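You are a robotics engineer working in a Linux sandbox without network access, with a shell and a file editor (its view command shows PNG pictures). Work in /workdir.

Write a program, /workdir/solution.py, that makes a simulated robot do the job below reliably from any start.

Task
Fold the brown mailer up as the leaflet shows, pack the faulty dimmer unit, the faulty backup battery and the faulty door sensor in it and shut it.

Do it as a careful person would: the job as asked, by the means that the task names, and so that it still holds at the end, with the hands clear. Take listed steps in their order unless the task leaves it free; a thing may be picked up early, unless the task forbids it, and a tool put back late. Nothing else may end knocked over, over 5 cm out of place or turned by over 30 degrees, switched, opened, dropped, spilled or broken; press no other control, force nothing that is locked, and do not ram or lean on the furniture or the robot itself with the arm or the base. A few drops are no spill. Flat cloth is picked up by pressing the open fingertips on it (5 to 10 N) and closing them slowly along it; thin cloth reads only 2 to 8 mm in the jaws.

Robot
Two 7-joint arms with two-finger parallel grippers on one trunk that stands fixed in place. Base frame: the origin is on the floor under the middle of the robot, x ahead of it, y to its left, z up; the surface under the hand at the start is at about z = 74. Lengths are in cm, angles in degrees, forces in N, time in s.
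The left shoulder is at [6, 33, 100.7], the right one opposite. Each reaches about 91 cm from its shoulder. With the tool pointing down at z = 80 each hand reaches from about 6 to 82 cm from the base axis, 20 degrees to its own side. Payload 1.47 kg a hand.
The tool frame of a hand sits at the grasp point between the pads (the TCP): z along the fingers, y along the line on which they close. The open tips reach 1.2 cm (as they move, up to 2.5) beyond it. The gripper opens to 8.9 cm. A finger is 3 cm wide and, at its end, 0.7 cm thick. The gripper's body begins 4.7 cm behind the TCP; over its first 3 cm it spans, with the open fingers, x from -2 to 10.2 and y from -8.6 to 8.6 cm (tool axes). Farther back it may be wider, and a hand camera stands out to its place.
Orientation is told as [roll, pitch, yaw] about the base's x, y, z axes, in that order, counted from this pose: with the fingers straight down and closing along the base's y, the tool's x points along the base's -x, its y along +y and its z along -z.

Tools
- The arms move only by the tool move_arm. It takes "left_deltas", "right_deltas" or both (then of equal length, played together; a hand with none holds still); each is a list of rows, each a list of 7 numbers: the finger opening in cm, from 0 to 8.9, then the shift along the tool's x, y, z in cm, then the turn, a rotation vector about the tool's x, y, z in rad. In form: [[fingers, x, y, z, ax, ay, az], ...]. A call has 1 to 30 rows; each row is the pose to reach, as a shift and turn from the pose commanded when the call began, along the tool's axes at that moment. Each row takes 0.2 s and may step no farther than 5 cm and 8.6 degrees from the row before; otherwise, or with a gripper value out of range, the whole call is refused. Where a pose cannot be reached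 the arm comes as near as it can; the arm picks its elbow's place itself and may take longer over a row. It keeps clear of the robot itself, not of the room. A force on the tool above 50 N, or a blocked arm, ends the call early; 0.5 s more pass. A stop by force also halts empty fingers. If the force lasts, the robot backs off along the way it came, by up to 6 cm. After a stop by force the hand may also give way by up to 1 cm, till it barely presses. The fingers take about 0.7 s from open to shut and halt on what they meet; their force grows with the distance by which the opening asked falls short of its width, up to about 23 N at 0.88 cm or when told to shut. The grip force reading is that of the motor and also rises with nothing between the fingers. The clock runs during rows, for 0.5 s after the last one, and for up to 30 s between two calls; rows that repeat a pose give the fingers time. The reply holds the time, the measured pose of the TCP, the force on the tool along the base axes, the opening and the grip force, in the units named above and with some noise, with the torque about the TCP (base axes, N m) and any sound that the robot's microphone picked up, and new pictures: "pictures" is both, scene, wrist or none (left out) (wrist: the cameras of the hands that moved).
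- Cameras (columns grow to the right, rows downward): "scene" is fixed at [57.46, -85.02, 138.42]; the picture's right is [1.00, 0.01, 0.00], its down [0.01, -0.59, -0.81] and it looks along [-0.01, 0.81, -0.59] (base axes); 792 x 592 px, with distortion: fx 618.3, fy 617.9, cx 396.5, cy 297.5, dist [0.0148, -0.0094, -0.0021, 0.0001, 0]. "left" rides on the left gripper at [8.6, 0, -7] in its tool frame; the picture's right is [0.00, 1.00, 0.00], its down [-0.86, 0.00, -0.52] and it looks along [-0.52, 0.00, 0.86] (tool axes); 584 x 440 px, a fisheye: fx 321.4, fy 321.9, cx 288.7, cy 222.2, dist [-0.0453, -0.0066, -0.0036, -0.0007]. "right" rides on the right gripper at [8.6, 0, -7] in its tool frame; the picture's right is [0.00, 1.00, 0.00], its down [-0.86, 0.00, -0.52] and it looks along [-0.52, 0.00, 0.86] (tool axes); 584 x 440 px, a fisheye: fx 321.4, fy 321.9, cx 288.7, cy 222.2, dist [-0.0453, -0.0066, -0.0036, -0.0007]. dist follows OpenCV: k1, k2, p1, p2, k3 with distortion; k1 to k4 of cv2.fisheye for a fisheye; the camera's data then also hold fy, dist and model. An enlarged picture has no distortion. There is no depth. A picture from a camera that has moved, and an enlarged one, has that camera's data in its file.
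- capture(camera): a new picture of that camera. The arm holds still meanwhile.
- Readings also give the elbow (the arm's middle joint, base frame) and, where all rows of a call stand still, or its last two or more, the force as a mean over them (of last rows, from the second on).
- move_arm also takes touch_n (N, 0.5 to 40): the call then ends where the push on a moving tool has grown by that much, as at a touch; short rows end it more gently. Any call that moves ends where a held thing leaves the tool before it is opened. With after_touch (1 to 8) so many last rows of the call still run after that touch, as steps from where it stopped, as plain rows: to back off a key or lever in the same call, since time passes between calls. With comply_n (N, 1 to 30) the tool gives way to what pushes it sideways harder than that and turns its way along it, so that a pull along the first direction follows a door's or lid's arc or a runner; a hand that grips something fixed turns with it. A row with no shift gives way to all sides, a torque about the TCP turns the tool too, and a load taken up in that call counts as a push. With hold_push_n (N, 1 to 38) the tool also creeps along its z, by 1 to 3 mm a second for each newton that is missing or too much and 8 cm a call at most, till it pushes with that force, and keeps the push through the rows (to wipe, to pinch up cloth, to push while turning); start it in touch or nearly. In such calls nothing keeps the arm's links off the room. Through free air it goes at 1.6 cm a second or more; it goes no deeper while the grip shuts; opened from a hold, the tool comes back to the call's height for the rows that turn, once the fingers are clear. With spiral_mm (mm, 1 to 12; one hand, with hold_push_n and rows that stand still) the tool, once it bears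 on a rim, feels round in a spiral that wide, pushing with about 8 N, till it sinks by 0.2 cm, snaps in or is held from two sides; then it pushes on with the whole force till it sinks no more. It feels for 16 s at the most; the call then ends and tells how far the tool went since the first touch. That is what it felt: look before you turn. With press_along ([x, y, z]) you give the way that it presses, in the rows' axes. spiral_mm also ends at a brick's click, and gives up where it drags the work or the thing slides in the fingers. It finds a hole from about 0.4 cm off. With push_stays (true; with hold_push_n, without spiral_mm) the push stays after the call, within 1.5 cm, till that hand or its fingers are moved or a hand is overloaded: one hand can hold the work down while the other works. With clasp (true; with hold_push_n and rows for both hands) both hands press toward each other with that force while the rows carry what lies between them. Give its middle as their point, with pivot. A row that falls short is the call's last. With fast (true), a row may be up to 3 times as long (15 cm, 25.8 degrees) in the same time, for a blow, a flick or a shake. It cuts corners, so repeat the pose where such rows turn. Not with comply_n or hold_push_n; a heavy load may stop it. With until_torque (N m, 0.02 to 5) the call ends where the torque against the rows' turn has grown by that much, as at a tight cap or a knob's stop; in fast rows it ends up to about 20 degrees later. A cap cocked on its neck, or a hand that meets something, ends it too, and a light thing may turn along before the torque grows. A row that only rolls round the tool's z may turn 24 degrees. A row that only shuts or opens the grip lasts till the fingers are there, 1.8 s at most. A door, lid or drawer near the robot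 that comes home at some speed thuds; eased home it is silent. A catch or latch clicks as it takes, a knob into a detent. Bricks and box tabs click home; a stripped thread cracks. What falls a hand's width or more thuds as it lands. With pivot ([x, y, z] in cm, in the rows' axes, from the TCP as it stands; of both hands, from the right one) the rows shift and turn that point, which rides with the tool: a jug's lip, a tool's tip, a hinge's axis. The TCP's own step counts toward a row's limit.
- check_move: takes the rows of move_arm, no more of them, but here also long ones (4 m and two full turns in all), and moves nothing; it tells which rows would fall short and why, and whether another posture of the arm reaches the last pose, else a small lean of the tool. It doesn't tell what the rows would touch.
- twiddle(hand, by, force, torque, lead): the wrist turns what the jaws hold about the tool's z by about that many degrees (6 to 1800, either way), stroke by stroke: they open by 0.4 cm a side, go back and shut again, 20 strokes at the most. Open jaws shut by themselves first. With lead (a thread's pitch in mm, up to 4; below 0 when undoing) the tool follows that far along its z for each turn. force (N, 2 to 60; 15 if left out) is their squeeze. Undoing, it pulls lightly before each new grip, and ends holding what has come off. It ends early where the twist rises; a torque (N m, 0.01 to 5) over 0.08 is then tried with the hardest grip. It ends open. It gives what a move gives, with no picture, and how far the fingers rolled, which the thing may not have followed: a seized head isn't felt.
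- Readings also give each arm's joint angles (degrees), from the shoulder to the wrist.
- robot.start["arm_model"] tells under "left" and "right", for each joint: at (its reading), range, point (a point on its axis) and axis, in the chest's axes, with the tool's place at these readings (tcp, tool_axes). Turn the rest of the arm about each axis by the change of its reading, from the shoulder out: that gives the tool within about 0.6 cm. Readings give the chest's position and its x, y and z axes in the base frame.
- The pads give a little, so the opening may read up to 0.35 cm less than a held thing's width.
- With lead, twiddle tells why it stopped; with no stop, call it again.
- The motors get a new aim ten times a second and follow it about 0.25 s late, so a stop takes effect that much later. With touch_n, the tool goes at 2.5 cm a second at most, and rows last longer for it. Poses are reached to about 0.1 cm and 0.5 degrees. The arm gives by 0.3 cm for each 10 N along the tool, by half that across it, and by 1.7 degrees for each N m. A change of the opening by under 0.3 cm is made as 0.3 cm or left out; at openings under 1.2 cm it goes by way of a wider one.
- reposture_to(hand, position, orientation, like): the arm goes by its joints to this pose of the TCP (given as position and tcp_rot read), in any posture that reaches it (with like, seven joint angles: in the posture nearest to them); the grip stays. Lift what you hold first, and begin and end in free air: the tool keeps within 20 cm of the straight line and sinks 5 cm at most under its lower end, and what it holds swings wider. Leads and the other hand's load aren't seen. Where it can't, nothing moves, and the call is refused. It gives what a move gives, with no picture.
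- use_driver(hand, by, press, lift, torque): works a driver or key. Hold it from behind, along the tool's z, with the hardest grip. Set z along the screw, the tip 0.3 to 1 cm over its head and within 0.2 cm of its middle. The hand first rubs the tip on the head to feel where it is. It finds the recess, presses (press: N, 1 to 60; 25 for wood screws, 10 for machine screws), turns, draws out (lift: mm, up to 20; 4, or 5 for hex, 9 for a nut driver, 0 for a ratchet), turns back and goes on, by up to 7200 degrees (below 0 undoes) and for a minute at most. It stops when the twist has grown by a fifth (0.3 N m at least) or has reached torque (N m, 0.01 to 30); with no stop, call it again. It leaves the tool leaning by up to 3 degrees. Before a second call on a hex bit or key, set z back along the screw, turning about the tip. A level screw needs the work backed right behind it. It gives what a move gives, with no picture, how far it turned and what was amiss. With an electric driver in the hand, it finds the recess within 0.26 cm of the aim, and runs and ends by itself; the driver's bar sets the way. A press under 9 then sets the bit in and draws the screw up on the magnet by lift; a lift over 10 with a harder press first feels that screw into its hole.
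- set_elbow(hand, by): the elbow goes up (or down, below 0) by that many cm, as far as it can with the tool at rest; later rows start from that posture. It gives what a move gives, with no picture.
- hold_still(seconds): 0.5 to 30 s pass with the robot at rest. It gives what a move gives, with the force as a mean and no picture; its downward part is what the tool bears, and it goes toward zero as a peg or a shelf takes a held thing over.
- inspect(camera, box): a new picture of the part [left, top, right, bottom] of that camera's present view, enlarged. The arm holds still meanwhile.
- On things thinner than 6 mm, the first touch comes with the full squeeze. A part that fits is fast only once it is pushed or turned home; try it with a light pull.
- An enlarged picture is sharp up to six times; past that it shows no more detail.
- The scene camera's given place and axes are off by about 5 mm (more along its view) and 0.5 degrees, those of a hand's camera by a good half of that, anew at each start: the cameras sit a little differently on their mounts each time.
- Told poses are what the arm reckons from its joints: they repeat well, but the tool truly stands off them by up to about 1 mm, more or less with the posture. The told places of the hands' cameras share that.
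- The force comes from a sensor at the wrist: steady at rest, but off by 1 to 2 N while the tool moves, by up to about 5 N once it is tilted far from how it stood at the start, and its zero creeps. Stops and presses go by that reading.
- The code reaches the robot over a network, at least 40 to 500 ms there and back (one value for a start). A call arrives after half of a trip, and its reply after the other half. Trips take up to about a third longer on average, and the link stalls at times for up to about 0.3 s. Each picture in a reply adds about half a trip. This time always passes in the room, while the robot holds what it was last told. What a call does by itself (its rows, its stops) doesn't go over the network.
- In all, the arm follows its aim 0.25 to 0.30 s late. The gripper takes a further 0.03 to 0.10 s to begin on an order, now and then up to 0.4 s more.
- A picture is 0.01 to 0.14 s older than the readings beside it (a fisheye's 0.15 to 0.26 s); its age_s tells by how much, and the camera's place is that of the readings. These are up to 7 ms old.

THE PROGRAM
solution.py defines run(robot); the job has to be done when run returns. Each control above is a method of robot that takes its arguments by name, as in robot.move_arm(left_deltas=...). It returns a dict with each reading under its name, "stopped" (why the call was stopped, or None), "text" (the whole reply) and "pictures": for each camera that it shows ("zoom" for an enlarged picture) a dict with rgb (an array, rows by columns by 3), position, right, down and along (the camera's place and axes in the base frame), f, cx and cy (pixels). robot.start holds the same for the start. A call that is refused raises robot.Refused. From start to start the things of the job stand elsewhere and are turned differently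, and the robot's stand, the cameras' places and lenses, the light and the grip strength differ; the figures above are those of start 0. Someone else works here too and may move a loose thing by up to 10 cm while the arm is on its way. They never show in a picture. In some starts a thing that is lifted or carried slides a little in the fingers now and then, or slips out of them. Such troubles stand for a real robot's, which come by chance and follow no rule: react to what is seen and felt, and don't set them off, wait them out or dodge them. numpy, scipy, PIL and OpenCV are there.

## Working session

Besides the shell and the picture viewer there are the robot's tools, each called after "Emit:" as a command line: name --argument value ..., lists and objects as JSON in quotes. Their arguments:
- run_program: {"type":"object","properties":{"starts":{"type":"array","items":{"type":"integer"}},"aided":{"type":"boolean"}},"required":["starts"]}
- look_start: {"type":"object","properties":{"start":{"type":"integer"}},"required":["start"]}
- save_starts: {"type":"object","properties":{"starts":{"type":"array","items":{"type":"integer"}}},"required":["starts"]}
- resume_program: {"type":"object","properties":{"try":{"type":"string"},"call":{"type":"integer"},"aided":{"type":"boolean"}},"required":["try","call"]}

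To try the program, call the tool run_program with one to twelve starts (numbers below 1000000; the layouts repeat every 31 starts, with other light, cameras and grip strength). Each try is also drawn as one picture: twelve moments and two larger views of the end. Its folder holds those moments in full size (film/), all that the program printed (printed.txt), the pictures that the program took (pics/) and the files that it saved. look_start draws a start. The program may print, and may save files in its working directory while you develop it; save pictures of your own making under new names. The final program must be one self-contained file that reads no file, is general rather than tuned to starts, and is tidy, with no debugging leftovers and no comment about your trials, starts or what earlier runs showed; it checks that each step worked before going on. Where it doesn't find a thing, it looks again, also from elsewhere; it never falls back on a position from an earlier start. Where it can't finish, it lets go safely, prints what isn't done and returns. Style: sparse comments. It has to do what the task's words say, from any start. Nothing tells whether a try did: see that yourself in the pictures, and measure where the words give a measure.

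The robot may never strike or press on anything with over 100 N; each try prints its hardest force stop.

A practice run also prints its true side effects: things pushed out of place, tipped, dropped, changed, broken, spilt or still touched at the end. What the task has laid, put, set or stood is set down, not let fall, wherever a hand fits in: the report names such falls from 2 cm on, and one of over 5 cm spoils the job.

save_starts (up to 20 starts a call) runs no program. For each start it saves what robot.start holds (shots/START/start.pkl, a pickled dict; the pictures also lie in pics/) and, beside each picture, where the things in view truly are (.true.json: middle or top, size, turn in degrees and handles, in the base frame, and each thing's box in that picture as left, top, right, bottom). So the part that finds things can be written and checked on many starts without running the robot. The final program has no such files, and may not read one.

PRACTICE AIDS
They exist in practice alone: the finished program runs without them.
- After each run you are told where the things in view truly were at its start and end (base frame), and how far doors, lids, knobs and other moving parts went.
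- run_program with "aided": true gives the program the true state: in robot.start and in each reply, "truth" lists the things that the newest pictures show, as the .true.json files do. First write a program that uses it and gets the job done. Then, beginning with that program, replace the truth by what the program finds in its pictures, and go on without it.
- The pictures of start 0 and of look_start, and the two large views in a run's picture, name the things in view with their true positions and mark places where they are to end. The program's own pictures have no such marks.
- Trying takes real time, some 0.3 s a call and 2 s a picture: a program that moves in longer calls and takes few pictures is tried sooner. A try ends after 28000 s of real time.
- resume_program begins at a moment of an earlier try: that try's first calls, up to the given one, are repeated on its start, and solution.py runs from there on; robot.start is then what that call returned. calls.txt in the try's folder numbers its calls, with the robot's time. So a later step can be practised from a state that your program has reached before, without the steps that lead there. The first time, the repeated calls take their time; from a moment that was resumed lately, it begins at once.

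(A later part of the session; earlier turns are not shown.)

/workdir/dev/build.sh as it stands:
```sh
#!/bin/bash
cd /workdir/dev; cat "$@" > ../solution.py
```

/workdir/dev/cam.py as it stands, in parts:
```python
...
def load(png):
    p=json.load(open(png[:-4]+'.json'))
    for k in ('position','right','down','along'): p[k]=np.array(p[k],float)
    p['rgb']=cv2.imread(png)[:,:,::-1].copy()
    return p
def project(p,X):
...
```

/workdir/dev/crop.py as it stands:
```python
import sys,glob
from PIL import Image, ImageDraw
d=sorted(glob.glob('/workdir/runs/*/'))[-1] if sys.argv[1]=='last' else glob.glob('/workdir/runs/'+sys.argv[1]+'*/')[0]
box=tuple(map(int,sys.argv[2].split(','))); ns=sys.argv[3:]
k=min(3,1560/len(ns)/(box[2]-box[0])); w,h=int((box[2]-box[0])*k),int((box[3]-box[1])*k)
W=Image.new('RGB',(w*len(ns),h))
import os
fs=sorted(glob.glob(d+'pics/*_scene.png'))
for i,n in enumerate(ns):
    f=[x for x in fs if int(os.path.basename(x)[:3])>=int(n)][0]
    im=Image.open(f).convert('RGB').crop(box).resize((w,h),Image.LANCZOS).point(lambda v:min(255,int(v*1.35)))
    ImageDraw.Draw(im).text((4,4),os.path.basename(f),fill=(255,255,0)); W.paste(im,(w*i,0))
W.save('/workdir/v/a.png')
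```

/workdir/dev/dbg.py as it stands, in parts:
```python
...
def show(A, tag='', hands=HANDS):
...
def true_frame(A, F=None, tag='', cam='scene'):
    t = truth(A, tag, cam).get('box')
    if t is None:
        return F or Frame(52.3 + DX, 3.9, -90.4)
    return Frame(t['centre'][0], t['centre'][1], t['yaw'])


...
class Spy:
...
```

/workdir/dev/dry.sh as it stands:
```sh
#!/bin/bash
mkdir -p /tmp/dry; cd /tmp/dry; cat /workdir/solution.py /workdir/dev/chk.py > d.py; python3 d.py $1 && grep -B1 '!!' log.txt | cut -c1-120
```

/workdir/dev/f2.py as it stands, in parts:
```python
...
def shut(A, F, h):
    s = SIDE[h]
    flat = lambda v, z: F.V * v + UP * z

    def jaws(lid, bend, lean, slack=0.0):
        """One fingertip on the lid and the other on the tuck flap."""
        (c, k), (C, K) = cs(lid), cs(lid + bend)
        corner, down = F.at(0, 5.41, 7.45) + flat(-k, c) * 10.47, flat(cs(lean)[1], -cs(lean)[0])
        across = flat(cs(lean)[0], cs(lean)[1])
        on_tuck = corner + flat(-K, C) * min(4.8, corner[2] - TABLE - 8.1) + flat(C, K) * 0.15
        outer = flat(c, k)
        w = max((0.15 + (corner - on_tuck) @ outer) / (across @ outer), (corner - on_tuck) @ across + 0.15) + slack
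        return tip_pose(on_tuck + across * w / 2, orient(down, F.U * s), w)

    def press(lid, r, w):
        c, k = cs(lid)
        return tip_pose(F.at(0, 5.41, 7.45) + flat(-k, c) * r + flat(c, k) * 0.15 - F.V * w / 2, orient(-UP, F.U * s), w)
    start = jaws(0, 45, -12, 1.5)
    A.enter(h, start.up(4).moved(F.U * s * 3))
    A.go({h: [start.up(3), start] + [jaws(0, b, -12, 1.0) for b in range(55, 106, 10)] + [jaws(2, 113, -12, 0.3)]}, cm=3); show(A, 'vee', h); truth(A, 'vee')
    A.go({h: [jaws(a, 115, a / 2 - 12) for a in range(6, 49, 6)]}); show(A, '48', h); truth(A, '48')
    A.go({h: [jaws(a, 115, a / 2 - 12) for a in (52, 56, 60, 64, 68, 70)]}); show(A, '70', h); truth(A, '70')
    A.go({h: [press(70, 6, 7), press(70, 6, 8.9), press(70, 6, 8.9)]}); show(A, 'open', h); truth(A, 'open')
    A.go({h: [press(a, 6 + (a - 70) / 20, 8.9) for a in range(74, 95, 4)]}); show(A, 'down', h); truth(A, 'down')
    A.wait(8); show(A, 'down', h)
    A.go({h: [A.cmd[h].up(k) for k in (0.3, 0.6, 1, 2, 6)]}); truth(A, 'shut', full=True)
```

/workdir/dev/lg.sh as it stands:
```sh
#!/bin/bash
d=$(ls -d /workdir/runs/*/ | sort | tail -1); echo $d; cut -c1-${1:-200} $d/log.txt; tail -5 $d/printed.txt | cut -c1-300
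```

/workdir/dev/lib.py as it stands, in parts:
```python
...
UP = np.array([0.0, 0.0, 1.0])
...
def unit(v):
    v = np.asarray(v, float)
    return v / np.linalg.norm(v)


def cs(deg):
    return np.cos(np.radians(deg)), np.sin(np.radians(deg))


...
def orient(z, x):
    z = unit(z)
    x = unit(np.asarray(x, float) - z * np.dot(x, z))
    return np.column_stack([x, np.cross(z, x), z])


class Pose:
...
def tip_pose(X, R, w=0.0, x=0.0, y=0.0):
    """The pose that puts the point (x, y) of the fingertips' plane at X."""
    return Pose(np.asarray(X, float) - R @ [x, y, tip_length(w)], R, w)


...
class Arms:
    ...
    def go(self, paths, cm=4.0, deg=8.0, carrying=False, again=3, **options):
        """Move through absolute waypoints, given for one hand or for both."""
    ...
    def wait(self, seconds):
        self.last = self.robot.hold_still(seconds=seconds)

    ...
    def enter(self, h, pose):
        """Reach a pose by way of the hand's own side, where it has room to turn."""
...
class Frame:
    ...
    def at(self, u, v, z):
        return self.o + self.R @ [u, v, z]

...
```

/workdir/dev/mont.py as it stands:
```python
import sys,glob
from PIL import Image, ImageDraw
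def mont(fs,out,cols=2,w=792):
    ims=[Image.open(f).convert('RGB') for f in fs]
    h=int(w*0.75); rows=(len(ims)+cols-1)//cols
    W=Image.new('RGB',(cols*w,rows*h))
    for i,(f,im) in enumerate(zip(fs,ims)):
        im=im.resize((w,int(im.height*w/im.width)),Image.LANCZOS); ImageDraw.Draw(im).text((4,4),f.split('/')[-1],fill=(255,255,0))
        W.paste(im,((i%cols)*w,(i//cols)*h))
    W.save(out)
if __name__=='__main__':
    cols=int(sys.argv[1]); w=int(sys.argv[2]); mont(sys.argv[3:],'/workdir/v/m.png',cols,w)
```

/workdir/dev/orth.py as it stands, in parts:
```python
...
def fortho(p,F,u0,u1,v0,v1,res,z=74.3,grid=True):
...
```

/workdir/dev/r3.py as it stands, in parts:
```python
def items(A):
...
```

```bash
cd /workdir; dev/lg.sh 130 | tail -22; ls runs/039*/pics | grep zoom.png
```

```text
   T wing box [51.4, 5.7, 74.3] -92 tilt 1 Bw=91 RlidW=160 lid=-0
   T wing rest box [51.4, 5.7, 74.2] -92 RlidW=94
[33] side held t=332.9 | R w0.96
   T wing 90 box [51.4, 5.8, 74.3] -92 tilt 1 (Bw?) LlidW=88 Rwt=82 lid=3
[41] wing t=353.3 | L w1.77 | R w0.96
   T wing box [51.5, 5.9, 74.2] -92 (Bw?) LlidW=160 lid=-0
   T wing rest box [51.5, 5.9, 74.2] -92 LlidW=93
   T  box [51.5, 5.9, 74.1] -92 
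WINGS 50
[54] vee t=378.9 | L w5.08
   T vee box [51.5, 5.9, 74.1] -92 lid=4 tuck=110
[56] 48 t=381.3 | L e0.3 0d F-1,1,5 w5.89
   T 48 box [51.6, 5.9, 74.1] -92 Riw=97 lid=42 tuck=113
[58] 70 t=383.2 | L F1,0,3 w4.41
   T 70 box [50.3, 6.0, 74.1] -92 lid=60 tuck=129
[60] open t=384.9 | L F1,0,3 w8.87
   T open box [50.3, 6.0, 74.1] -92 tuck=69
[62] down t=386.9 | L e0.7 1d F3,1,8 w8.93
   T down box [49.6, 6.0, 74.1] -92 (Bw?) Fw=90 lid=85 tuck=57
[64] down t=395.6 | L e0.7 1d F3,1,8 w8.87
   T shut box [48.7, 6.2, 74.1] -92 Bw=91 Fw=91 LFe=90 Liw=99 LlidW=93 Lwt=80 RFe=90 Riw=97 RlidW=93 Rwt=82 lid=53 tuck=57
   T end box [48.7, 6.2, 74.1] -92 Bw=91 Fw=91 LFe=90 Liw=99 LlidW=93 Low=90 Lwt=80 RlidW=93 Row=90 Rwt=82 lid=53 tuck=57
226_zoom.png
247_zoom.png
```

```bash
cd /workdir; ls runs/039*/pics | grep scene.png | tail -8 | tr '\n' ' '; python3 dev/crop.py 039 230,170,470,420 $(ls runs/039*/pics | grep scene.png | tail -6 | head -4 | cut -c1-3)
```

```text
225_scene.png 231_scene.png 233_scene.png 235_scene.png 237_scene.png 239_scene.png 242_scene.png 248_scene.png 
```

View /workdir/v/a.png

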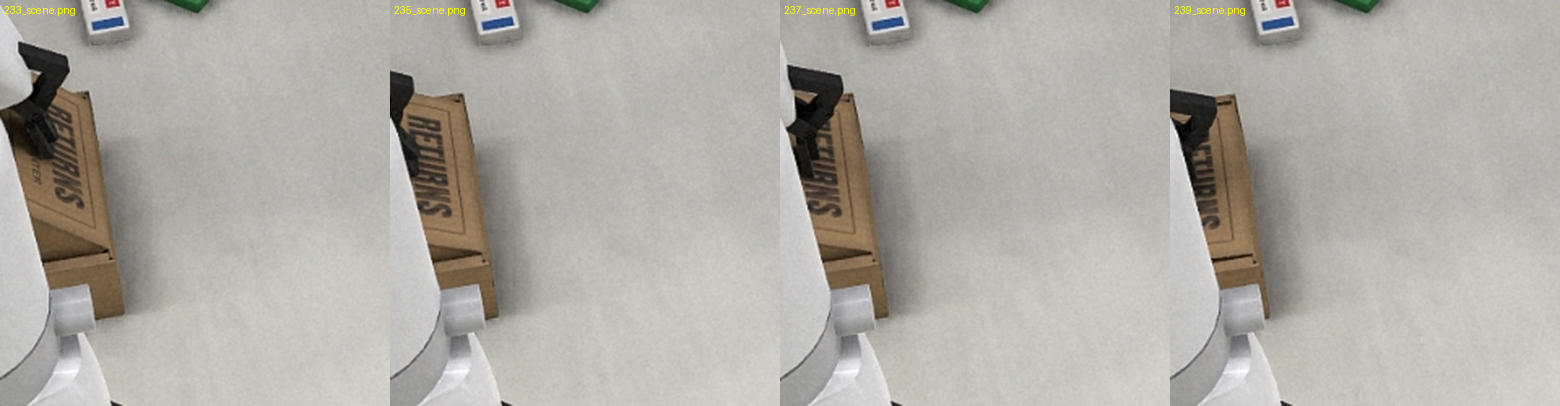

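View /workdir/runs/039_start261/pics/247_zoom.png

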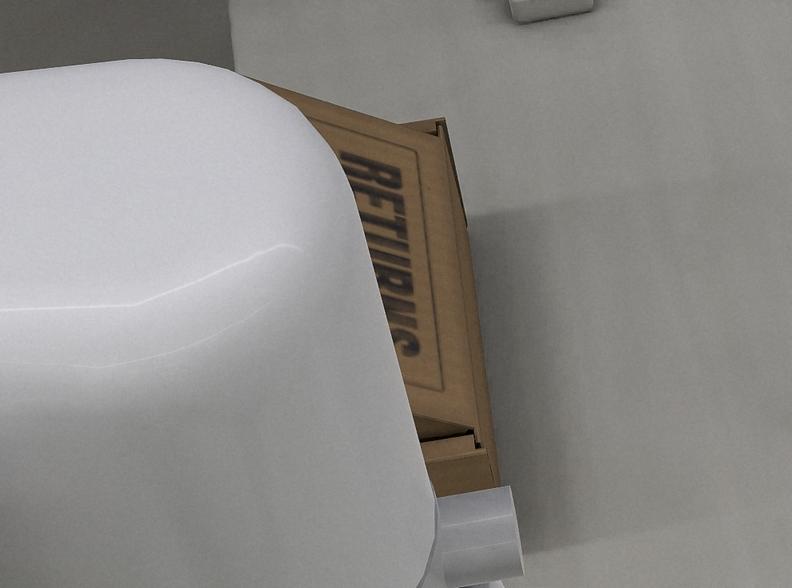

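```bash
cd /workdir; wc -l runs/039*/calls.txt runs/030*/calls.txt; sed -n '1,3p;190,200p' runs/039*/calls.txt
```

```text
 217 runs/039_start261/calls.txt
 149 runs/030_start261/calls.txt
 366 total
1 0.1 s capture
2 1.6 s move_arm
3 6.8 s reposture_to
190 358.1 s move_arm
191 360.6 s move_arm
192 365.7 s reposture_to
193 366.7 s move_arm
194 366.8 s capture
195 366.9 s inspect
196 368.3 s move_arm
197 373.7 s reposture_to
198 375.8 s move_arm
199 378.9 s move_arm
200 379.0 s capture
```

```bash
cd /workdir; cat > dev/r4.py <<'EOF'


def eye(C, T, up=UP):
    a = unit(T - C)
    r = unit(np.cross(a, up))
    R = np.column_stack([r, np.cross(a, r), a]) @ np.array([[0, 1, 0], [-0.857, 0, -0.515], [-0.515, 0, 0.857]])
    return Pose(C - R @ [8.6, 0, -7], R, 8.9)


def run(robot):
    global truth
    A = Arms(Spy(robot))
    A.cmd['left'].w = A.cmd['right'].w = 4
    F = true_frame(A)
    A.enter('right', eye(F.at(27, -9, 17), F.at(0, -3, 7)))
    plain = truth
    truth = lambda A, tag='', cam='right', **k: plain(A, tag, 'right', **k)
    truth(A, full=True)
    shut(A, F, 'left')
    A.wait(5)
    truth(A, 'end', full=True)
EOF
dev/build.sh lib.py dbg.py f1.py f2.py r4.py; dev/dry.sh
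```

```text
(no output)
```

Emit:
resume_program --try "039_start261" --call 195 --aided true

```text
start 261: the program ran to its end; ended at 410 s after 22 calls; force stops 0; side effects: none; picture: runs/040_start261/film.png
truly, at the start (base frame, cm): brown mailer middle [52.3, 3.9, 74.1], turned -90.0 degrees; faulty dimmer unit middle [59.7, 32.6, 74.9], turned -98.0 degrees; brown mailer inside top [52.7, 3.9, 74.3], turned -90.0 degrees; faulty backup battery middle [68.5, 33.3, 74.8], turned 136.0 degrees; faulty door sensor middle [63.1, -23.9, 74.8], turned -87.0 degrees; brown mailer left inner wall middle [52.4, 24.3, 74.1], turned to 0.0 degrees (shut 90.0, open 0.0); brown mailer left wall top middle [52.4, 20.4, 74.1], turned to 0.0 degrees (shut 90.0, open 0.0); brown mailer right front ear middle [43.3, -6.9, 74.1], turned to -0.0 degrees (shut 90.0, open 0.0); brown mailer right inner wall middle [52.2, -16.5, 74.1], turned to 0.0 degrees (shut 90.0, open 0.0); brown mailer right wall top middle [52.2, -12.6, 74.1], turned to 0.0 degrees (shut 90.0, open 0.0); brown mailer left outer wall middle [52.4, 16.4, 74.1], turned to -0.0 degrees (shut 90.0, open 0.0); brown mailer left back ear middle [61.3, 14.7, 74.1], turned to 0.0 degrees (shut 90.0, open 0.0); brown mailer right outer wall middle [52.2, -8.6, 74.1], turned to -0.0 degrees (shut 90.0, open 0.0); brown mailer left lid wing middle [70.3, 14.2, 74.1], turned to 0.0 degrees (shut 90.0, open 0.0); brown mailer left front ear middle [43.5, 14.8, 74.1], turned to -0.0 degrees (shut 90.0, open 0.0); brown mailer front wall middle [43.3, 3.9, 74.1], turned to -0.0 degrees (shut 90.0, open 0.0)
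truly, at the end (base frame, cm): brown mailer middle [48.9, 6.2, 74.1], turned -92.0 degrees; faulty dimmer unit middle [60.6, 32.6, 74.9], turned -89.0 degrees; faulty backup battery middle [68.5, 33.3, 74.8], turned 136.0 degrees; faulty door sensor middle [63.1, -23.9, 74.8], turned -87.0 degrees; brown mailer tuck flap middle [42.6, 6.4, 86.4], turned to 56.1 degrees (shut 90.0, open 0.0); brown mailer lid middle [49.9, 6.2, 84.5], turned to 53.1 degrees (shut 90.0, open 0.0); brown mailer right lid wing middle [48.2, -1.3, 82.3], turned to 93.2 degrees (shut 90.0, open 0.0); brown mailer left lid wing middle [48.6, 13.8, 82.3], turned to 92.8 degrees (shut 90.0, open 0.0); brown mailer front wall middle [43.6, 6.4, 77.8], turned to 91.0 degrees (shut 90.0, open 0.0); brown mailer right wall top middle [48.7, -2.3, 81.5], turned to 81.7 degrees (shut 90.0, open 0.0); brown mailer left wall top middle [49.2, 14.7, 81.5], turned to 80.2 degrees (shut 90.0, open 0.0); brown mailer right outer wall middle [48.7, -2.6, 77.8], turned to 89.7 degrees (shut 90.0, open 0.0); brown mailer right inner wall middle [48.7, -1.9, 78.0], turned to 97.7 degrees (shut 90.0, open 0.0); brown mailer back wall middle [54.3, 6.1, 77.8], turned to 91.0 degrees (shut 90.0, open 0.0); brown mailer left inner wall middle [49.2, 14.4, 78.0], turned to 99.2 degrees (shut 90.0, open 0.0); brown mailer left front ear middle [46.2, 14.8, 77.6], turned to 89.5 degrees (shut 90.0, open 0.0)
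truly, parts that move: brown mailer left inner wall turns from 90 (shut) to 0 (open) degrees: 0 at the start, 0 to 100.3 on the way, 99.2 at the end; brown mailer left wall top turns from 90 (shut) to 0 (open) degrees: 0 at the start, 0 to 80.2 on the way, 80.2 at the end; brown mailer right front ear turns from 90 (shut) to 0 (open) degrees: -0 at the start, -0 to 89.8 on the way, 89.5 at the end; brown mailer right inner wall turns from 90 (shut) to 0 (open) degrees: 0 at the start, 0 to 98.7 on the way, 97.7 at the end; brown mailer right wall top turns from 90 (shut) to 0 (open) degrees: 0 at the start, 0 to 81.7 on the way, 81.7 at the end; brown mailer left outer wall turns from 90 (shut) to 0 (open) degrees: -0 at the start, -0 to 90.3 on the way, 89.7 at the end; brown mailer left back ear turns from 90 (shut) to 0 (open) degrees: 0 at the start, 0 to 89.8 on the way, 89.5 at the end; brown mailer right outer wall turns from 90 (shut) to 0 (open) degrees: -0 at the start, -0 to 90.2 on the way, 89.7 at the end
```

```bash
cd /workdir; dev/lg.sh 130 | tail -22; python3 dev/mont.py 3 520 $(ls runs/040*/pics/*_right.png | tail -7 | head -6)
```

```text
/workdir/runs/040_start261/
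   T  box [51.5, 5.9, 74.1] -92 Bw=90 Fw=90 LFe=90 Liw=99 LlidW=93 Low=90 Lwt=80 RlidW=93 Rwt=82 tuck=55
   T  box [51.5, 5.9, 74.1] -92 (Bw?) Fw=90 LFe=90 Liw=99 LlidW=93 Low=90 Lwt=80 Riw=98 RlidW=93 Row=90 Rwt=82
[8] vee t=385.8 | L F-1,-0,3 w5.08
   T vee box [51.5, 5.9, 74.1] -92 lid=4 tuck=109
[10] 48 t=388.1 | L e0.3 0d F-1,1,5 w5.80
   T 48 box [51.6, 5.9, 74.1] -92 lid=43 tuck=113
[12] 70 t=390.1 | L F1,0,3 w4.47
   T 70 box [50.4, 5.9, 74.1] -92 lid=59 tuck=128
[14] open t=391.8 | L F1,1,3 w8.87
   T open box [50.4, 5.9, 74.1] -92 lid=60 tuck=68
[16] down t=393.7 | L e0.8 1d F3,2,9 w8.93
   T down box [49.7, 6.0, 74.1] -92 Fw=90 lid=85 tuck=56
[18] down t=402.4 | L e0.7 1d F2,2,9 w8.93
   T shut box [48.9, 6.2, 74.1] -92 Bw=91 Fw=91 LFe=90 Liw=99 LlidW=93 Lwt=80 Riw=98 RlidW=93 Row=90 Rwt=82 lid=53 tuck=56
   T end box [48.9, 6.2, 74.1] -92 Bw=91 Fw=91 LFe=90 Liw=99 LlidW=93 Lwt=80 Riw=98 RlidW=93 Row=90 Rwt=82 lid=53 tuck=56
```

View /workdir/v/m.png

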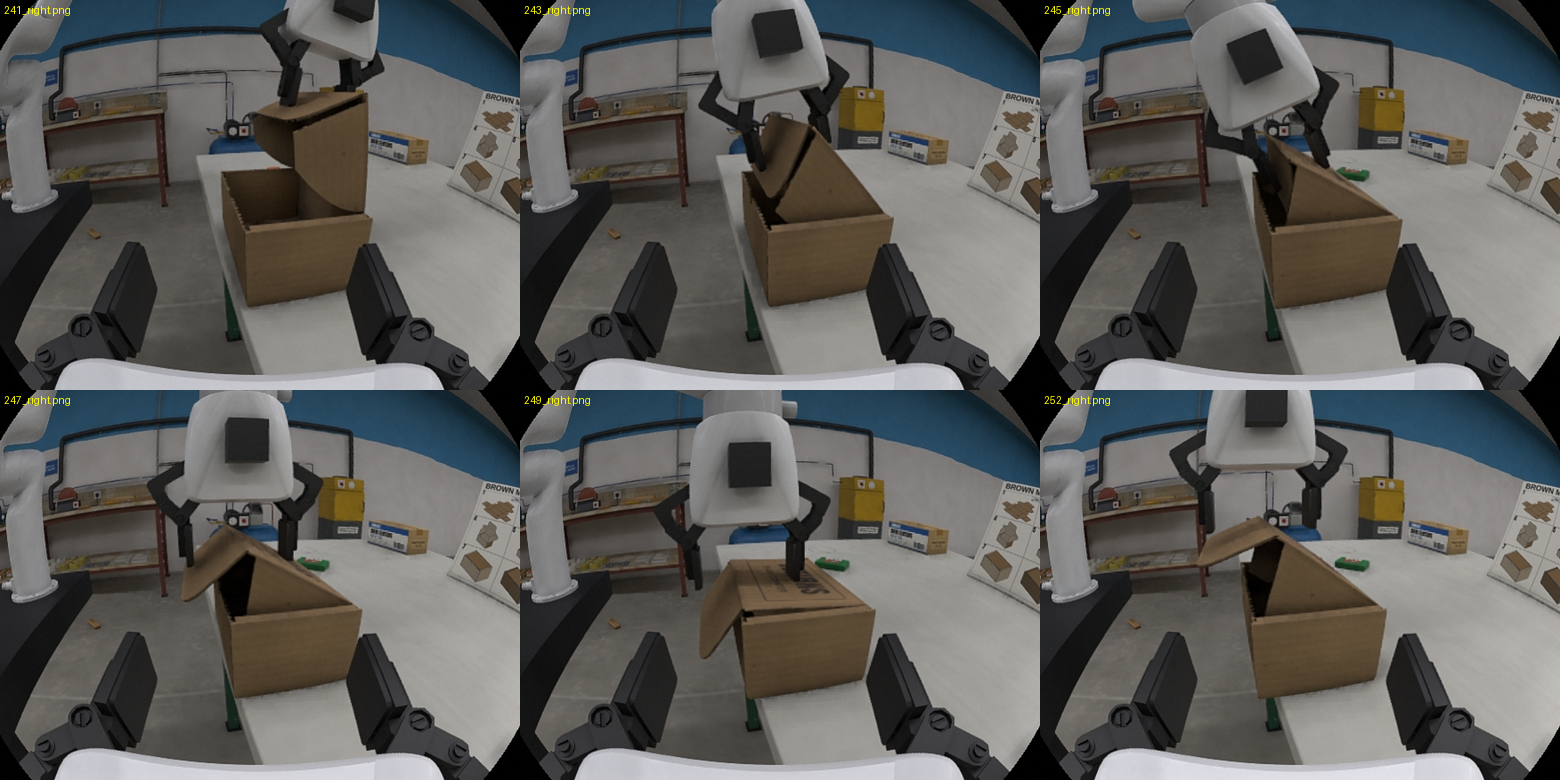

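```bash
cd /workdir; python3 - <<'EOF'
p='dev/f2.py'; s=open(p).read()
s=s.replace("""    def press(lid, r, w):
        c, k = cs(lid)
        return tip_pose(F.at(0, 5.41, 7.45) + flat(-k, c) * r + flat(c, k) * 0.15 - F.V * w / 2, orient(-UP, F.U * s), w)
""","""    def press(lid, r, w, lean):
        c, k = cs(lid)
        R = orient(flat(cs(lean)[1], -cs(lean)[0]), F.U * s)
        return tip_pose(F.at(0, 5.41, 7.45) + flat(-k, c) * r + flat(c, k) * 0.15 - flat(*cs(lean)) * w / 2, R, w)
""")
a=s.index("    A.go({h: [jaws(a, 115, a / 2 - 12) for a in (52"); b=s.index("    A.wait(8); show(A, 'down', h)")
s=s[:a]+"""    A.go({h: [jaws(a, 115, a / 2 - 12) for a in (52, 56, 60, 64, 66)]}); show(A, '66', h); truth(A, '66')
    A.go({h: [press(66 + 1.2 * k, 6.0, min(8.9, 5.0 + 0.4 * k), 21 - 2.1 * k) for k in range(1, 11)]}); show(A, 'open', h); truth(A, 'open')
    A.go({h: [press(a, 6, 8.9, 0) for a in range(80, 97, 2)]}); show(A, 'down', h); truth(A, 'down')
"""+s[b:]
open(p,'w').write(s)
EOF
dev/build.sh lib.py dbg.py f1.py f2.py r4.py; dev/dry.sh
```

```text
(no output)
```

Emit:
resume_program --try "039_start261" --call 195 --aided true

```text
start 261: the program ran to its end; ended at 412 s after 22 calls; force stops 0; side effects: none; picture: runs/041_start261/film.png
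truly, at the start (base frame, cm): brown mailer middle [52.3, 3.9, 74.1], turned -90.0 degrees; faulty dimmer unit middle [59.7, 32.6, 74.9], turned -98.0 degrees; brown mailer inside top [52.7, 3.9, 74.3], turned -90.0 degrees; faulty backup battery middle [68.5, 33.3, 74.8], turned 136.0 degrees; faulty door sensor middle [63.1, -23.9, 74.8], turned -87.0 degrees; brown mailer left inner wall middle [52.4, 24.3, 74.1], turned to 0.0 degrees (shut 90.0, open 0.0); brown mailer left wall top middle [52.4, 20.4, 74.1], turned to 0.0 degrees (shut 90.0, open 0.0); brown mailer right front ear middle [43.3, -6.9, 74.1], turned to -0.0 degrees (shut 90.0, open 0.0); brown mailer right inner wall middle [52.2, -16.5, 74.1], turned to 0.0 degrees (shut 90.0, open 0.0); brown mailer right wall top middle [52.2, -12.6, 74.1], turned to 0.0 degrees (shut 90.0, open 0.0); brown mailer left outer wall middle [52.4, 16.4, 74.1], turned to -0.0 degrees (shut 90.0, open 0.0); brown mailer left back ear middle [61.3, 14.7, 74.1], turned to 0.0 degrees (shut 90.0, open 0.0); brown mailer right outer wall middle [52.2, -8.6, 74.1], turned to -0.0 degrees (shut 90.0, open 0.0); brown mailer left lid wing middle [70.3, 14.2, 74.1], turned to 0.0 degrees (shut 90.0, open 0.0); brown mailer left front ear middle [43.5, 14.8, 74.1], turned to -0.0 degrees (shut 90.0, open 0.0); brown mailer front wall middle [43.3, 3.9, 74.1], turned to -0.0 degrees (shut 90.0, open 0.0)
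truly, at the end (base frame, cm): brown mailer middle [50.9, 5.9, 74.1], turned -92.0 degrees; faulty dimmer unit middle [60.6, 32.6, 74.9], turned -89.0 degrees; brown mailer inside top [51.3, 5.9, 74.3], turned -92.0 degrees; faulty backup battery middle [68.5, 33.3, 74.8], turned 136.0 degrees; faulty door sensor middle [63.1, -23.9, 74.8], turned -87.0 degrees; brown mailer lid middle [50.9, 5.9, 81.2], turned to 91.5 degrees (shut 90.0, open 0.0); brown mailer front wall middle [45.5, 6.1, 77.8], turned to 89.3 degrees (shut 90.0, open 0.0); brown mailer tuck flap middle [45.8, 6.1, 77.7], turned to 88.2 degrees (shut 90.0, open 0.0); brown mailer right wall top middle [50.6, -2.6, 81.5], turned to 81.7 degrees (shut 90.0, open 0.0); brown mailer left wall top middle [51.2, 14.4, 81.5], turned to 80.1 degrees (shut 90.0, open 0.0); brown mailer right front ear middle [47.6, -2.5, 77.7], turned to 89.5 degrees (shut 90.0, open 0.0); brown mailer right lid wing middle [50.8, -1.6, 78.5], turned to 93.2 degrees (shut 90.0, open 0.0); brown mailer left lid wing middle [51.4, 13.5, 78.5], turned to 92.8 degrees (shut 90.0, open 0.0); brown mailer right outer wall middle [50.6, -2.9, 77.8], turned to 89.7 degrees (shut 90.0, open 0.0); brown mailer right inner wall middle [50.6, -2.2, 78.0], turned to 97.7 degrees (shut 90.0, open 0.0); brown mailer left inner wall middle [51.2, 14.1, 78.0], turned to 99.2 degrees (shut 90.0, open 0.0)
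truly, parts that move: brown mailer left inner wall turns from 90 (shut) to 0 (open) degrees: 0 at the start, 0 to 99.2 on the way, 99.2 at the end; brown mailer left wall top turns from 90 (shut) to 0 (open) degrees: 0 at the start, 0 to 80.1 on the way, 80.1 at the end; brown mailer right front ear turns from 90 (shut) to 0 (open) degrees: -0 at the start, -0 to 89.5 on the way, 89.5 at the end; brown mailer right inner wall turns from 90 (shut) to 0 (open) degrees: 0 at the start, 0 to 97.7 on the way, 97.7 at the end; brown mailer right wall top turns from 90 (shut) to 0 (open) degrees: 0 at the start, 0 to 81.7 on the way, 81.7 at the end; brown mailer left outer wall turns from 90 (shut) to 0 (open) degrees: -0 at the start, -0 to 89.7 on the way, 89.7 at the end; brown mailer left back ear turns from 90 (shut) to 0 (open) degrees: 0 at the start, 0 to 0 on the way, 0 at the end; brown mailer right outer wall turns from 90 (shut) to 0 (open) degrees: -0 at the start, -0 to 89.7 on the way, 89.7 at the end
```

```bash
cd /workdir; dev/lg.sh 130 | tail -12; python3 dev/mont.py 3 520 $(ls runs/041*/pics/*_right.png | tail -5 | head -3) $(ls runs/041*/pics/*_right.png | tail -1)
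```

```text
   T vee box [51.5, 5.9, 74.1] -92 lid=4 tuck=109
[10] 48 t=389.2 | L e0.3 0d F-1,0,4 w5.80
   T 48 box [51.8, 5.9, 74.1] -92 lid=44 tuck=110
[12] 66 t=391.0 | L F-0,1,3 w5.08
   T 66 box [51.3, 5.9, 74.1] -92 lid=60 tuck=116
[14] open t=393.7 | L w8.73
   T open box [50.9, 5.9, 74.1] -92 lid=73 tuck=103
[16] down t=396.2 | L e0.3 1d F0,2,5 w8.76
   T down box [50.9, 5.9, 74.1] -92 lid=92 tuck=88
[18] down t=404.9 | L e0.3 1d F0,2,5 w8.76
   T shut box [50.9, 5.9, 74.1] -92 (Bw?) Fw=89 Liw=99 LlidW=93 Lwt=80 RFe=90 Riw=98 RlidW=93 Row=90 Rwt=82 lid=92 tuck=88
   T end box [50.9, 5.9, 74.1] -92 (Bw?) Fw=89 Liw=99 LlidW=93 Lwt=80 RFe=90 Riw=98 RlidW=93 Row=90 Rwt=82 lid=92 tuck=88
```

View /workdir/v/m.png

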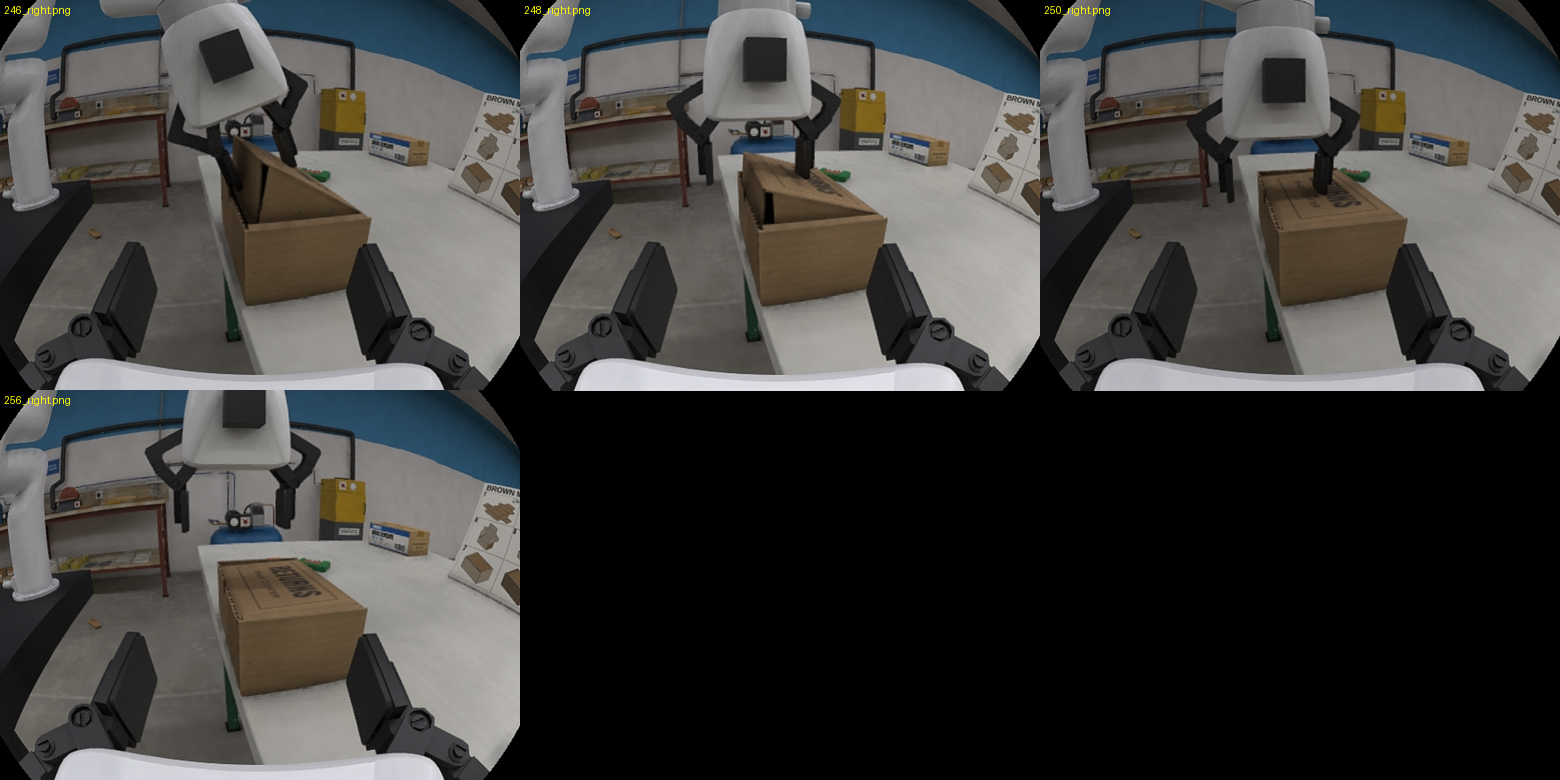

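```bash
cd /workdir
python3 - <<'EOF'
import json,glob,pickle,numpy as np,cv2
st=pickle.load(open('shots/3/start.pkl','rb')); print([k for k in st]); print({k:(v if k!='rgb' else v.shape) for k,v in st['pictures']['left'].items()})
names=set()
for n in range(31):
    T={}
    for f in glob.glob(f'shots/{n}/pics/*.true.json'):
        j=json.load(open(f)); j=j if isinstance(j,list) else j.get('things',j.get('truth'))
        for t in j: T[t['name']]=t
    names|={(k,str(v.get('size'))) for k,v in T.items() if 'now' not in v}
    b=T['brown mailer']; s=f"{n:2d} box {b['centre'][0]:.0f},{b['centre'][1]:.0f},{b['centre'][2]} {b['yaw']:.0f}"
    R={}
    for k in ('dimmer','battery','sensor'):
        t=[v for kk,v in T.items() if k in kk and 'centre' in v]
        if not t: s+=f' | {k} ?'; continue
        t=t[0]; c=t['centre']; d=min(np.hypot(c[0]-6,c[1]-33),np.hypot(c[0]-6,c[1]+33))
        s+=f" | {c[0]:.0f},{c[1]:.0f},{t['yaw']:.0f} d{d:.0f}"
        R[k]=cv2.boxPoints(((c[0],c[1]),tuple(t['size'][:2]),t['yaw']))
    if 'dimmer' in R and 'battery' in R:
        P=lambda r: np.concatenate([np.linspace(r[i],r[(i+1)%4],30) for i in range(4)])
        s+=f" gap {np.linalg.norm(P(R['dimmer'])[:,None]-P(R['battery'])[None],axis=2).min():.1f}"
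    print(s)
print(names)
EOF
```

```text
['stopped', 'text', 'time_s', 'left_position', 'left_tcp_rot', 'left_force', 'left_wrist_torque', 'left_width', 'left_gripper_force', 'left_joint angles', 'left_elbow', 'right_position', 'right_tcp_rot', 'right_force', 'right_wrist_torque', 'right_width', 'right_gripper_force', 'right_joint angles', 'right_elbow', 'chest position', 'chest axes', 'pictures', 'arm_model']
{'position': array([ 37.22,  22.28, 106.22]), 'right': array([-3.e-04,  1.e+00,  3.e-04]), 'down': array([8.546e-01, 1.000e-04, 5.192e-01]), 'along': array([ 5.192e-01,  4.000e-04, -8.546e-01]), 'f': 321.4, 'cx': 288.7, 'cy': 222.2, 'fy': 321.9, 'dist': array([-0.0453, -0.0066, -0.0036, -0.0007]), 'model': 'fisheye', 'age_s': 0.199, 'rgb': (440, 584, 3)}
 0 box 59,-13,74.1 -7 | 49,17,123 d46 | 74,38,1 d68 | 52,-38,-176 d47 gap 26.0
 1 box 59,-0,74.1 -141 | 49,17,-37 d46 | 60,24,72 d55 | 69,-38,-47 d63 gap 6.7
 2 box 53,8,74.1 -107 | 82,17,-6 d77 | 79,36,-28 d73 | 70,-28,173 d64 gap 13.5
 3 box 61,-8,74.1 48 | 60,41,-84 d54 | 74,33,8 d69 | 56,-32,12 d50 gap 8.8
 4 box 65,-5,74.1 71 | 55,15,-61 d53 | 56,34,-20 d50 | 53,-39,-21 d47 gap 11.2
 5 box 54,-3,74.1 -106 | 72,17,134 d68 | 72,28,-56 d66 | 60,-35,-165 d54 gap 3.7
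 6 box 58,-11,74.1 -113 | 57,30,152 d51 | 68,19,98 d63 | 54,-43,46 d49 gap 5.7
 7 box 70,0,74.1 61 | 63,37,4 d57 | 71,26,-73 d65 | 60,-30,107 d54 gap 6.5
 8 box 49,-10,74.1 -100 | 51,23,93 d46 | 71,14,-121 d68 | 48,-40,31 d42 gap 15.2
 9 box 51,-12,74.1 -104 | 56,25,119 d50 | 74,11,122 d72 | 78,-36,148 d72 gap 14.0
10 box 51,2,74.1 -71 | 69,24,-41 d63 | 70,39,-57 d65 | 58,-39,136 d52 gap 6.9
11 box 58,-5,74.1 -116 | 54,38,-101 d49 | 66,31,-149 d60 | 72,-36,-78 d66 gap 6.8
12 box 59,6,74.1 -55 | 57,34,-62 d51 | 68,33,-109 d62 | 60,-19,65 d55 gap 3.2
13 box 52,4,74.1 -90 | 60,33,-98 d54 | 68,33,136 d63 | 63,-24,-87 d58 gap 2.4
14 box 64,7,74.1 108 | 54,55,46 d53 | 84,44,71 d79 | 51,-21,-146 d46 gap 25.7
15 box 58,-4,74.1 -164 | 68,26,-167 d62 | 50,23,-178 d45 | 53,-40,-103 d47 gap 9.4
16 box 62,4,74.1 177 | 48,37,123 d42 | 60,29,-73 d54 | 48,-25,70 d43 gap 5.1
17 box 62,3,74.1 83 | 58,49,-16 d55 | 52,31,93 d47 | 49,-18,-108 d45 gap 12.6
18 box 59,-5,74.1 -141 | 60,34,-149 d54 | 62,22,78 d57 | 54,-33,-61 d48 gap 5.1
19 box 57,0,74.1 61 | 74,26,-15 d68 | 65,37,75 d59 | 64,-39,84 d58 gap 4.7
20 box 59,-12,74.1 -67 | 66,32,7 d60 | 51,22,-43 d46 | 56,-36,32 d50 gap 10.1
21 box 69,-3,74.1 64 | 66,20,-74 d62 | 56,23,-73 d51 | 56,-35,-118 d50 gap 4.7
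22 box 58,-8,74.1 -110 | 50,18,-164 d47 | 54,32,-120 d48 | 66,-37,-38 d60 gap 7.0
23 box 59,3,74.1 -48 | 62,33,-171 d56 | 75,34,-32 d69 | 47,-30,25 d41 gap 3.7
24 box 57,-17,74.1 -42 | 60,37,94 d55 | 60,19,-93 d55 | 49,-37,144 d43 gap 8.7
25 box 61,-3,74.1 178 | 77,26,177 d72 | 65,29,91 d59 | 47,-32,-46 d41 gap 4.6
26 box 58,-7,74.1 -78 | 53,36,-164 d47 | 54,24,111 d49 | 52,-28,75 d46 gap 5.8
27 box 56,-15,74.1 -75 | 69,26,-40 d63 | 69,10,61 d67 | 70,-42,-93 d65 gap 7.4
28 box 52,-14,74.1 -82 | 53,17,66 d50 | 76,12,-107 d74 | 65,-43,100 d60 gap 18.9
29 box 57,5,74.1 -113 | 46,25,-179 d41 | 57,41,173 d52 | 58,-38,-112 d52 gap 12.8
30 box 56,-6,74.1 -82 | 62,31,-106 d56 | 74,20,109 d70 | 46,-28,-176 d41 gap 9.1
{('faulty door sensor', '[6.2, 4.2, 1.6]'), ('faulty dimmer unit', '[10.0, 4.0, 1.8]'), ('brown mailer', '[17.6, 10.8, 0.3]'), ('brown mailer inside', '[13.2, 8.1]'), ('faulty backup battery', '[7.0, 4.6, 1.7]')}
```

```bash
cd /workdir; python3 dev/mont.py 4 396 $(for n in 0 2 5 7 9 11 14 17 19 22 25 28; do ls shots/$n/pics/*scene.png; done); cat dev/cam.py dev/orth.py
```

```text
import numpy as np, cv2, json
def load(png):
    p=json.load(open(png[:-4]+'.json'))
    for k in ('position','right','down','along'): p[k]=np.array(p[k],float)
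    p['rgb']=cv2.imread(png)[:,:,::-1].copy()
    return p
def project(p,X):
    X=np.asarray(X,float); d=X-p['position']
    x,y,z=d@p['right'],d@p['down'],d@p['along']
    k=p.get('dist'); 
    if p.get('model')=='fisheye':
        r=np.hypot(x,y)+1e-9; t=np.arctan2(r,z); t2=t*t
        s=t*(1+t2*(k[0]+t2*(k[1]+t2*(k[2]+t2*k[3]))))/r
        a,b=x*s,y*s
    else:
        a,b=x/z,y/z
        if k is not None:
            r2=a*a+b*b; s=1+r2*(k[0]+r2*(k[1]+r2*k[4]))
            a,b=a*s+2*k[2]*a*b+k[3]*(r2+2*a*a), b*s+k[2]*(r2+2*b*b)+2*k[3]*a*b
    return np.stack([p['cx']+p['f']*a,p['cy']+p.get('fy',p['f'])*b],-1)
def ortho(p,x0,x1,y0,y1,z,res):
    xs=np.arange(x1,x0,-res); ys=np.arange(y1,y0,-res)
    X,Y=np.meshgrid(xs,ys,indexing='ij')
    uv=project(p,np.stack([X,Y,np.full_like(X,z)],-1)).astype(np.float32)
    return cv2.remap(p['rgb'],uv[...,0],uv[...,1],cv2.INTER_LINEAR)
import sys,glob,numpy as np,cv2
sys.path.insert(0,'/workdir/dev')
from cam import *
def fortho(p,F,u0,u1,v0,v1,res,z=74.3,grid=True):
    x,y,yaw=F; c,s=np.cos(np.radians(yaw)),np.sin(np.radians(yaw))
    U,V=np.meshgrid(np.arange(u0,u1,res),np.arange(v1,v0,-res))
    X=np.stack([x+c*U-s*V,y+s*U+c*V,np.full_like(U,z)],-1)
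    uv=project(p,X).astype(np.float32)
    im=cv2.remap(p['rgb'],uv[...,0],uv[...,1],cv2.INTER_CUBIC)
    im=np.clip(im*1.3,0,255).astype(np.uint8)
    if grid:
        for u in range(int(np.ceil(u0)),int(u1)+1):
            for v in range(int(np.ceil(v0)),int(v1)+1):
                q=(int(round((u-u0)/res)),int(round((v1-v)/res)))
                cv2.circle(im,q,2 if u%5==0 and v%5==0 else 1,(0,0,255) if u%5 or v%5 else (255,0,0),-1)
                if u%5==0 and v%5==0: cv2.putText(im,f'{u},{v}',(q[0]+3,q[1]-3),0,0.4,(255,0,0),1)
    return im
```

View /workdir/v/m.png

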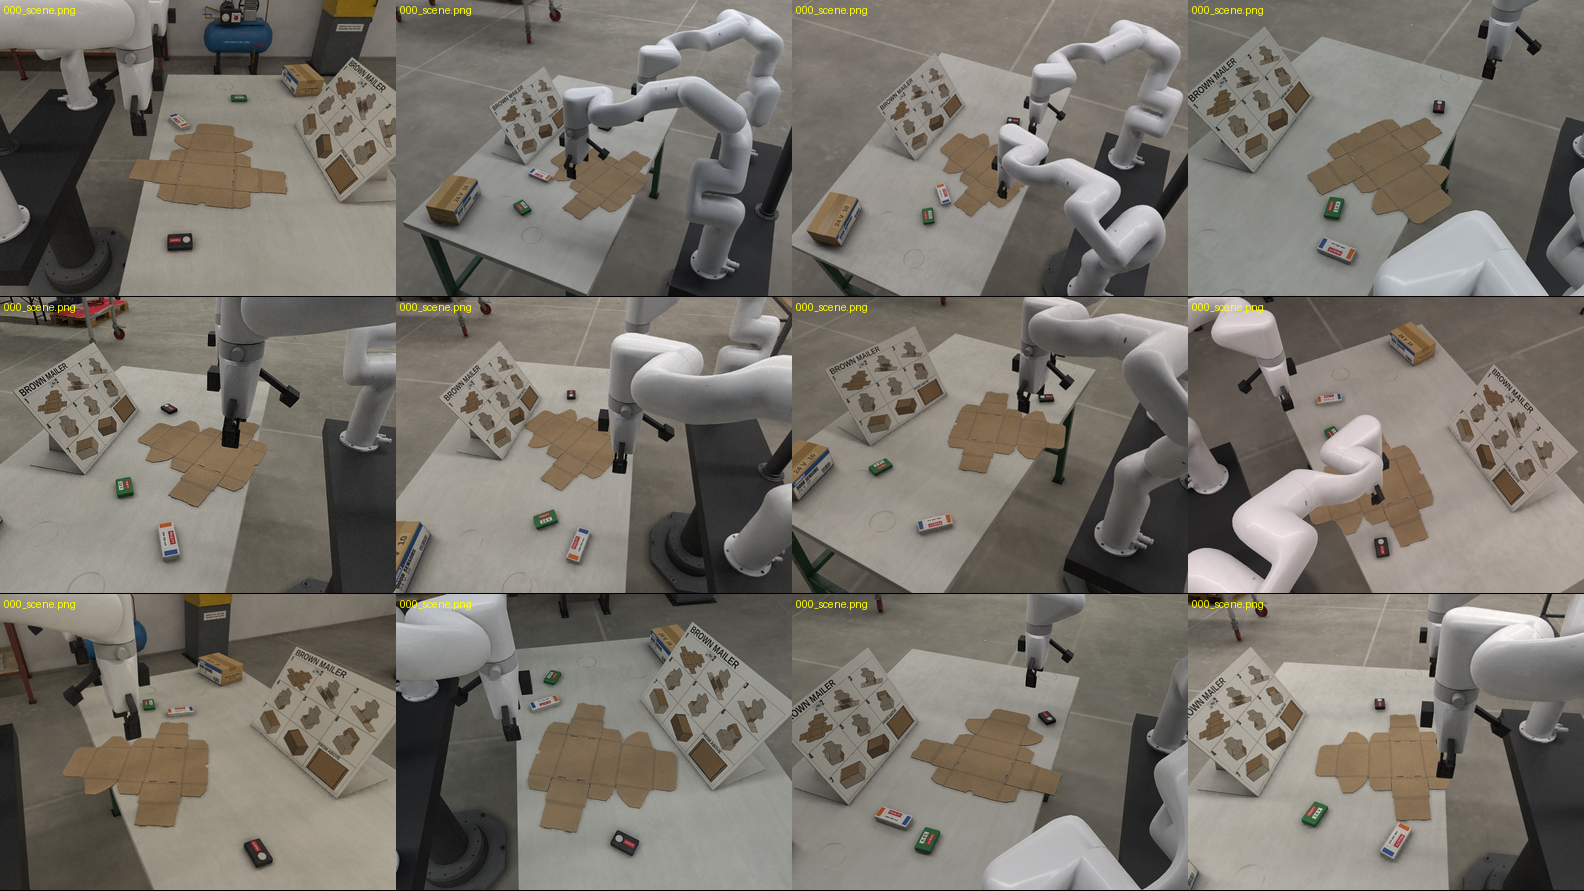

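```bash
cd /workdir; python3 - <<'EOF'
import sys,json,glob,numpy as np,cv2
sys.path.insert(0,'dev')
from cam import *
from orth import fortho
def things(n):
    T={}
    for f in glob.glob(f'shots/{n}/pics/*.true.json'):
        j=json.load(open(f)); j=j if isinstance(j,list) else j.get('things',j.get('truth'))
        for t in j: T[t['name']]=t
    return T
def bal(p):
    rgb=cv2.GaussianBlur(p['rgb'].astype(np.float32),(0,0),0.7)
    l=rgb[::3,::3].reshape(-1,3); g=l[(np.ptp(l,axis=1)<0.22*l.max(1))&(l.min(1)>40)]
    g=g[g.sum(1)>np.median(g.sum(1))]
    return rgb/np.median(g,0),np.median(g,0)
rows=[];S=[]
for n in range(40):
    T=things(n); b=T['brown mailer']
    for c in ('scene','left','right'):
        p=load(f'shots/{n}/pics/000_{c}.png'); im,w=bal(p)
        th=np.radians(b['yaw']); U=np.array([np.cos(th),np.sin(th),0]);V=np.array([-U[1],U[0],0])
        X=np.array([np.array(b['centre'])+u*U+v*V for u in (-6,-3,0,3,6) for v in (-10,-3,0,3,9,15,20,26)])
        q=project(p,X).round().astype(int); ok=(q>=0).all(1)&(q[:,0]<im.shape[1])&(q[:,1]<im.shape[0])
        v=im[q[ok,1],q[ok,0]]; v=v[(v[:,0]-v[:,2])/v.sum(1)>0.08]
        if len(v)>5:
            m=np.median(v,0); S.append([*w,*m,(m[0]-m[2])/m.sum(),(m[0]-m[1])/(m[0]-m[2])])
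S=np.array(S); np.set_printoptions(precision=2,suppress=True); print(np.percentile(S,[0,10,50,90,100],axis=0))
for k,c in (('faulty dimmer unit','left'),('faulty backup battery','left'),('faulty door sensor','right')):
    r=[]
    for n in (1,4,6,8,15,17,20,22,26,29):
        t=things(n)[k]; p=load(f'shots/{n}/pics/000_{c}.png')
        r.append(fortho(p,(*t['centre'][:2],t['yaw']+90),-4,4,-7,7,0.052,74+t['size'][2],False))
    rows.append(np.hstack(r))
cv2.imwrite('v/a.png',np.vstack(rows)[:,:,::-1])
EOF
```

```text
[[116.53 112.42 104.18   0.78   0.66   0.51   0.11   0.44]
 [142.24 139.1  131.5    0.8    0.68   0.54   0.13   0.45]
 [157.23 156.66 150.26   0.84   0.71   0.57   0.13   0.47]
 [174.66 171.04 164.66   0.89   0.75   0.6    0.13   0.48]
 [206.88 201.34 187.17   1.24   1.08   0.89   0.14   0.49]]
```

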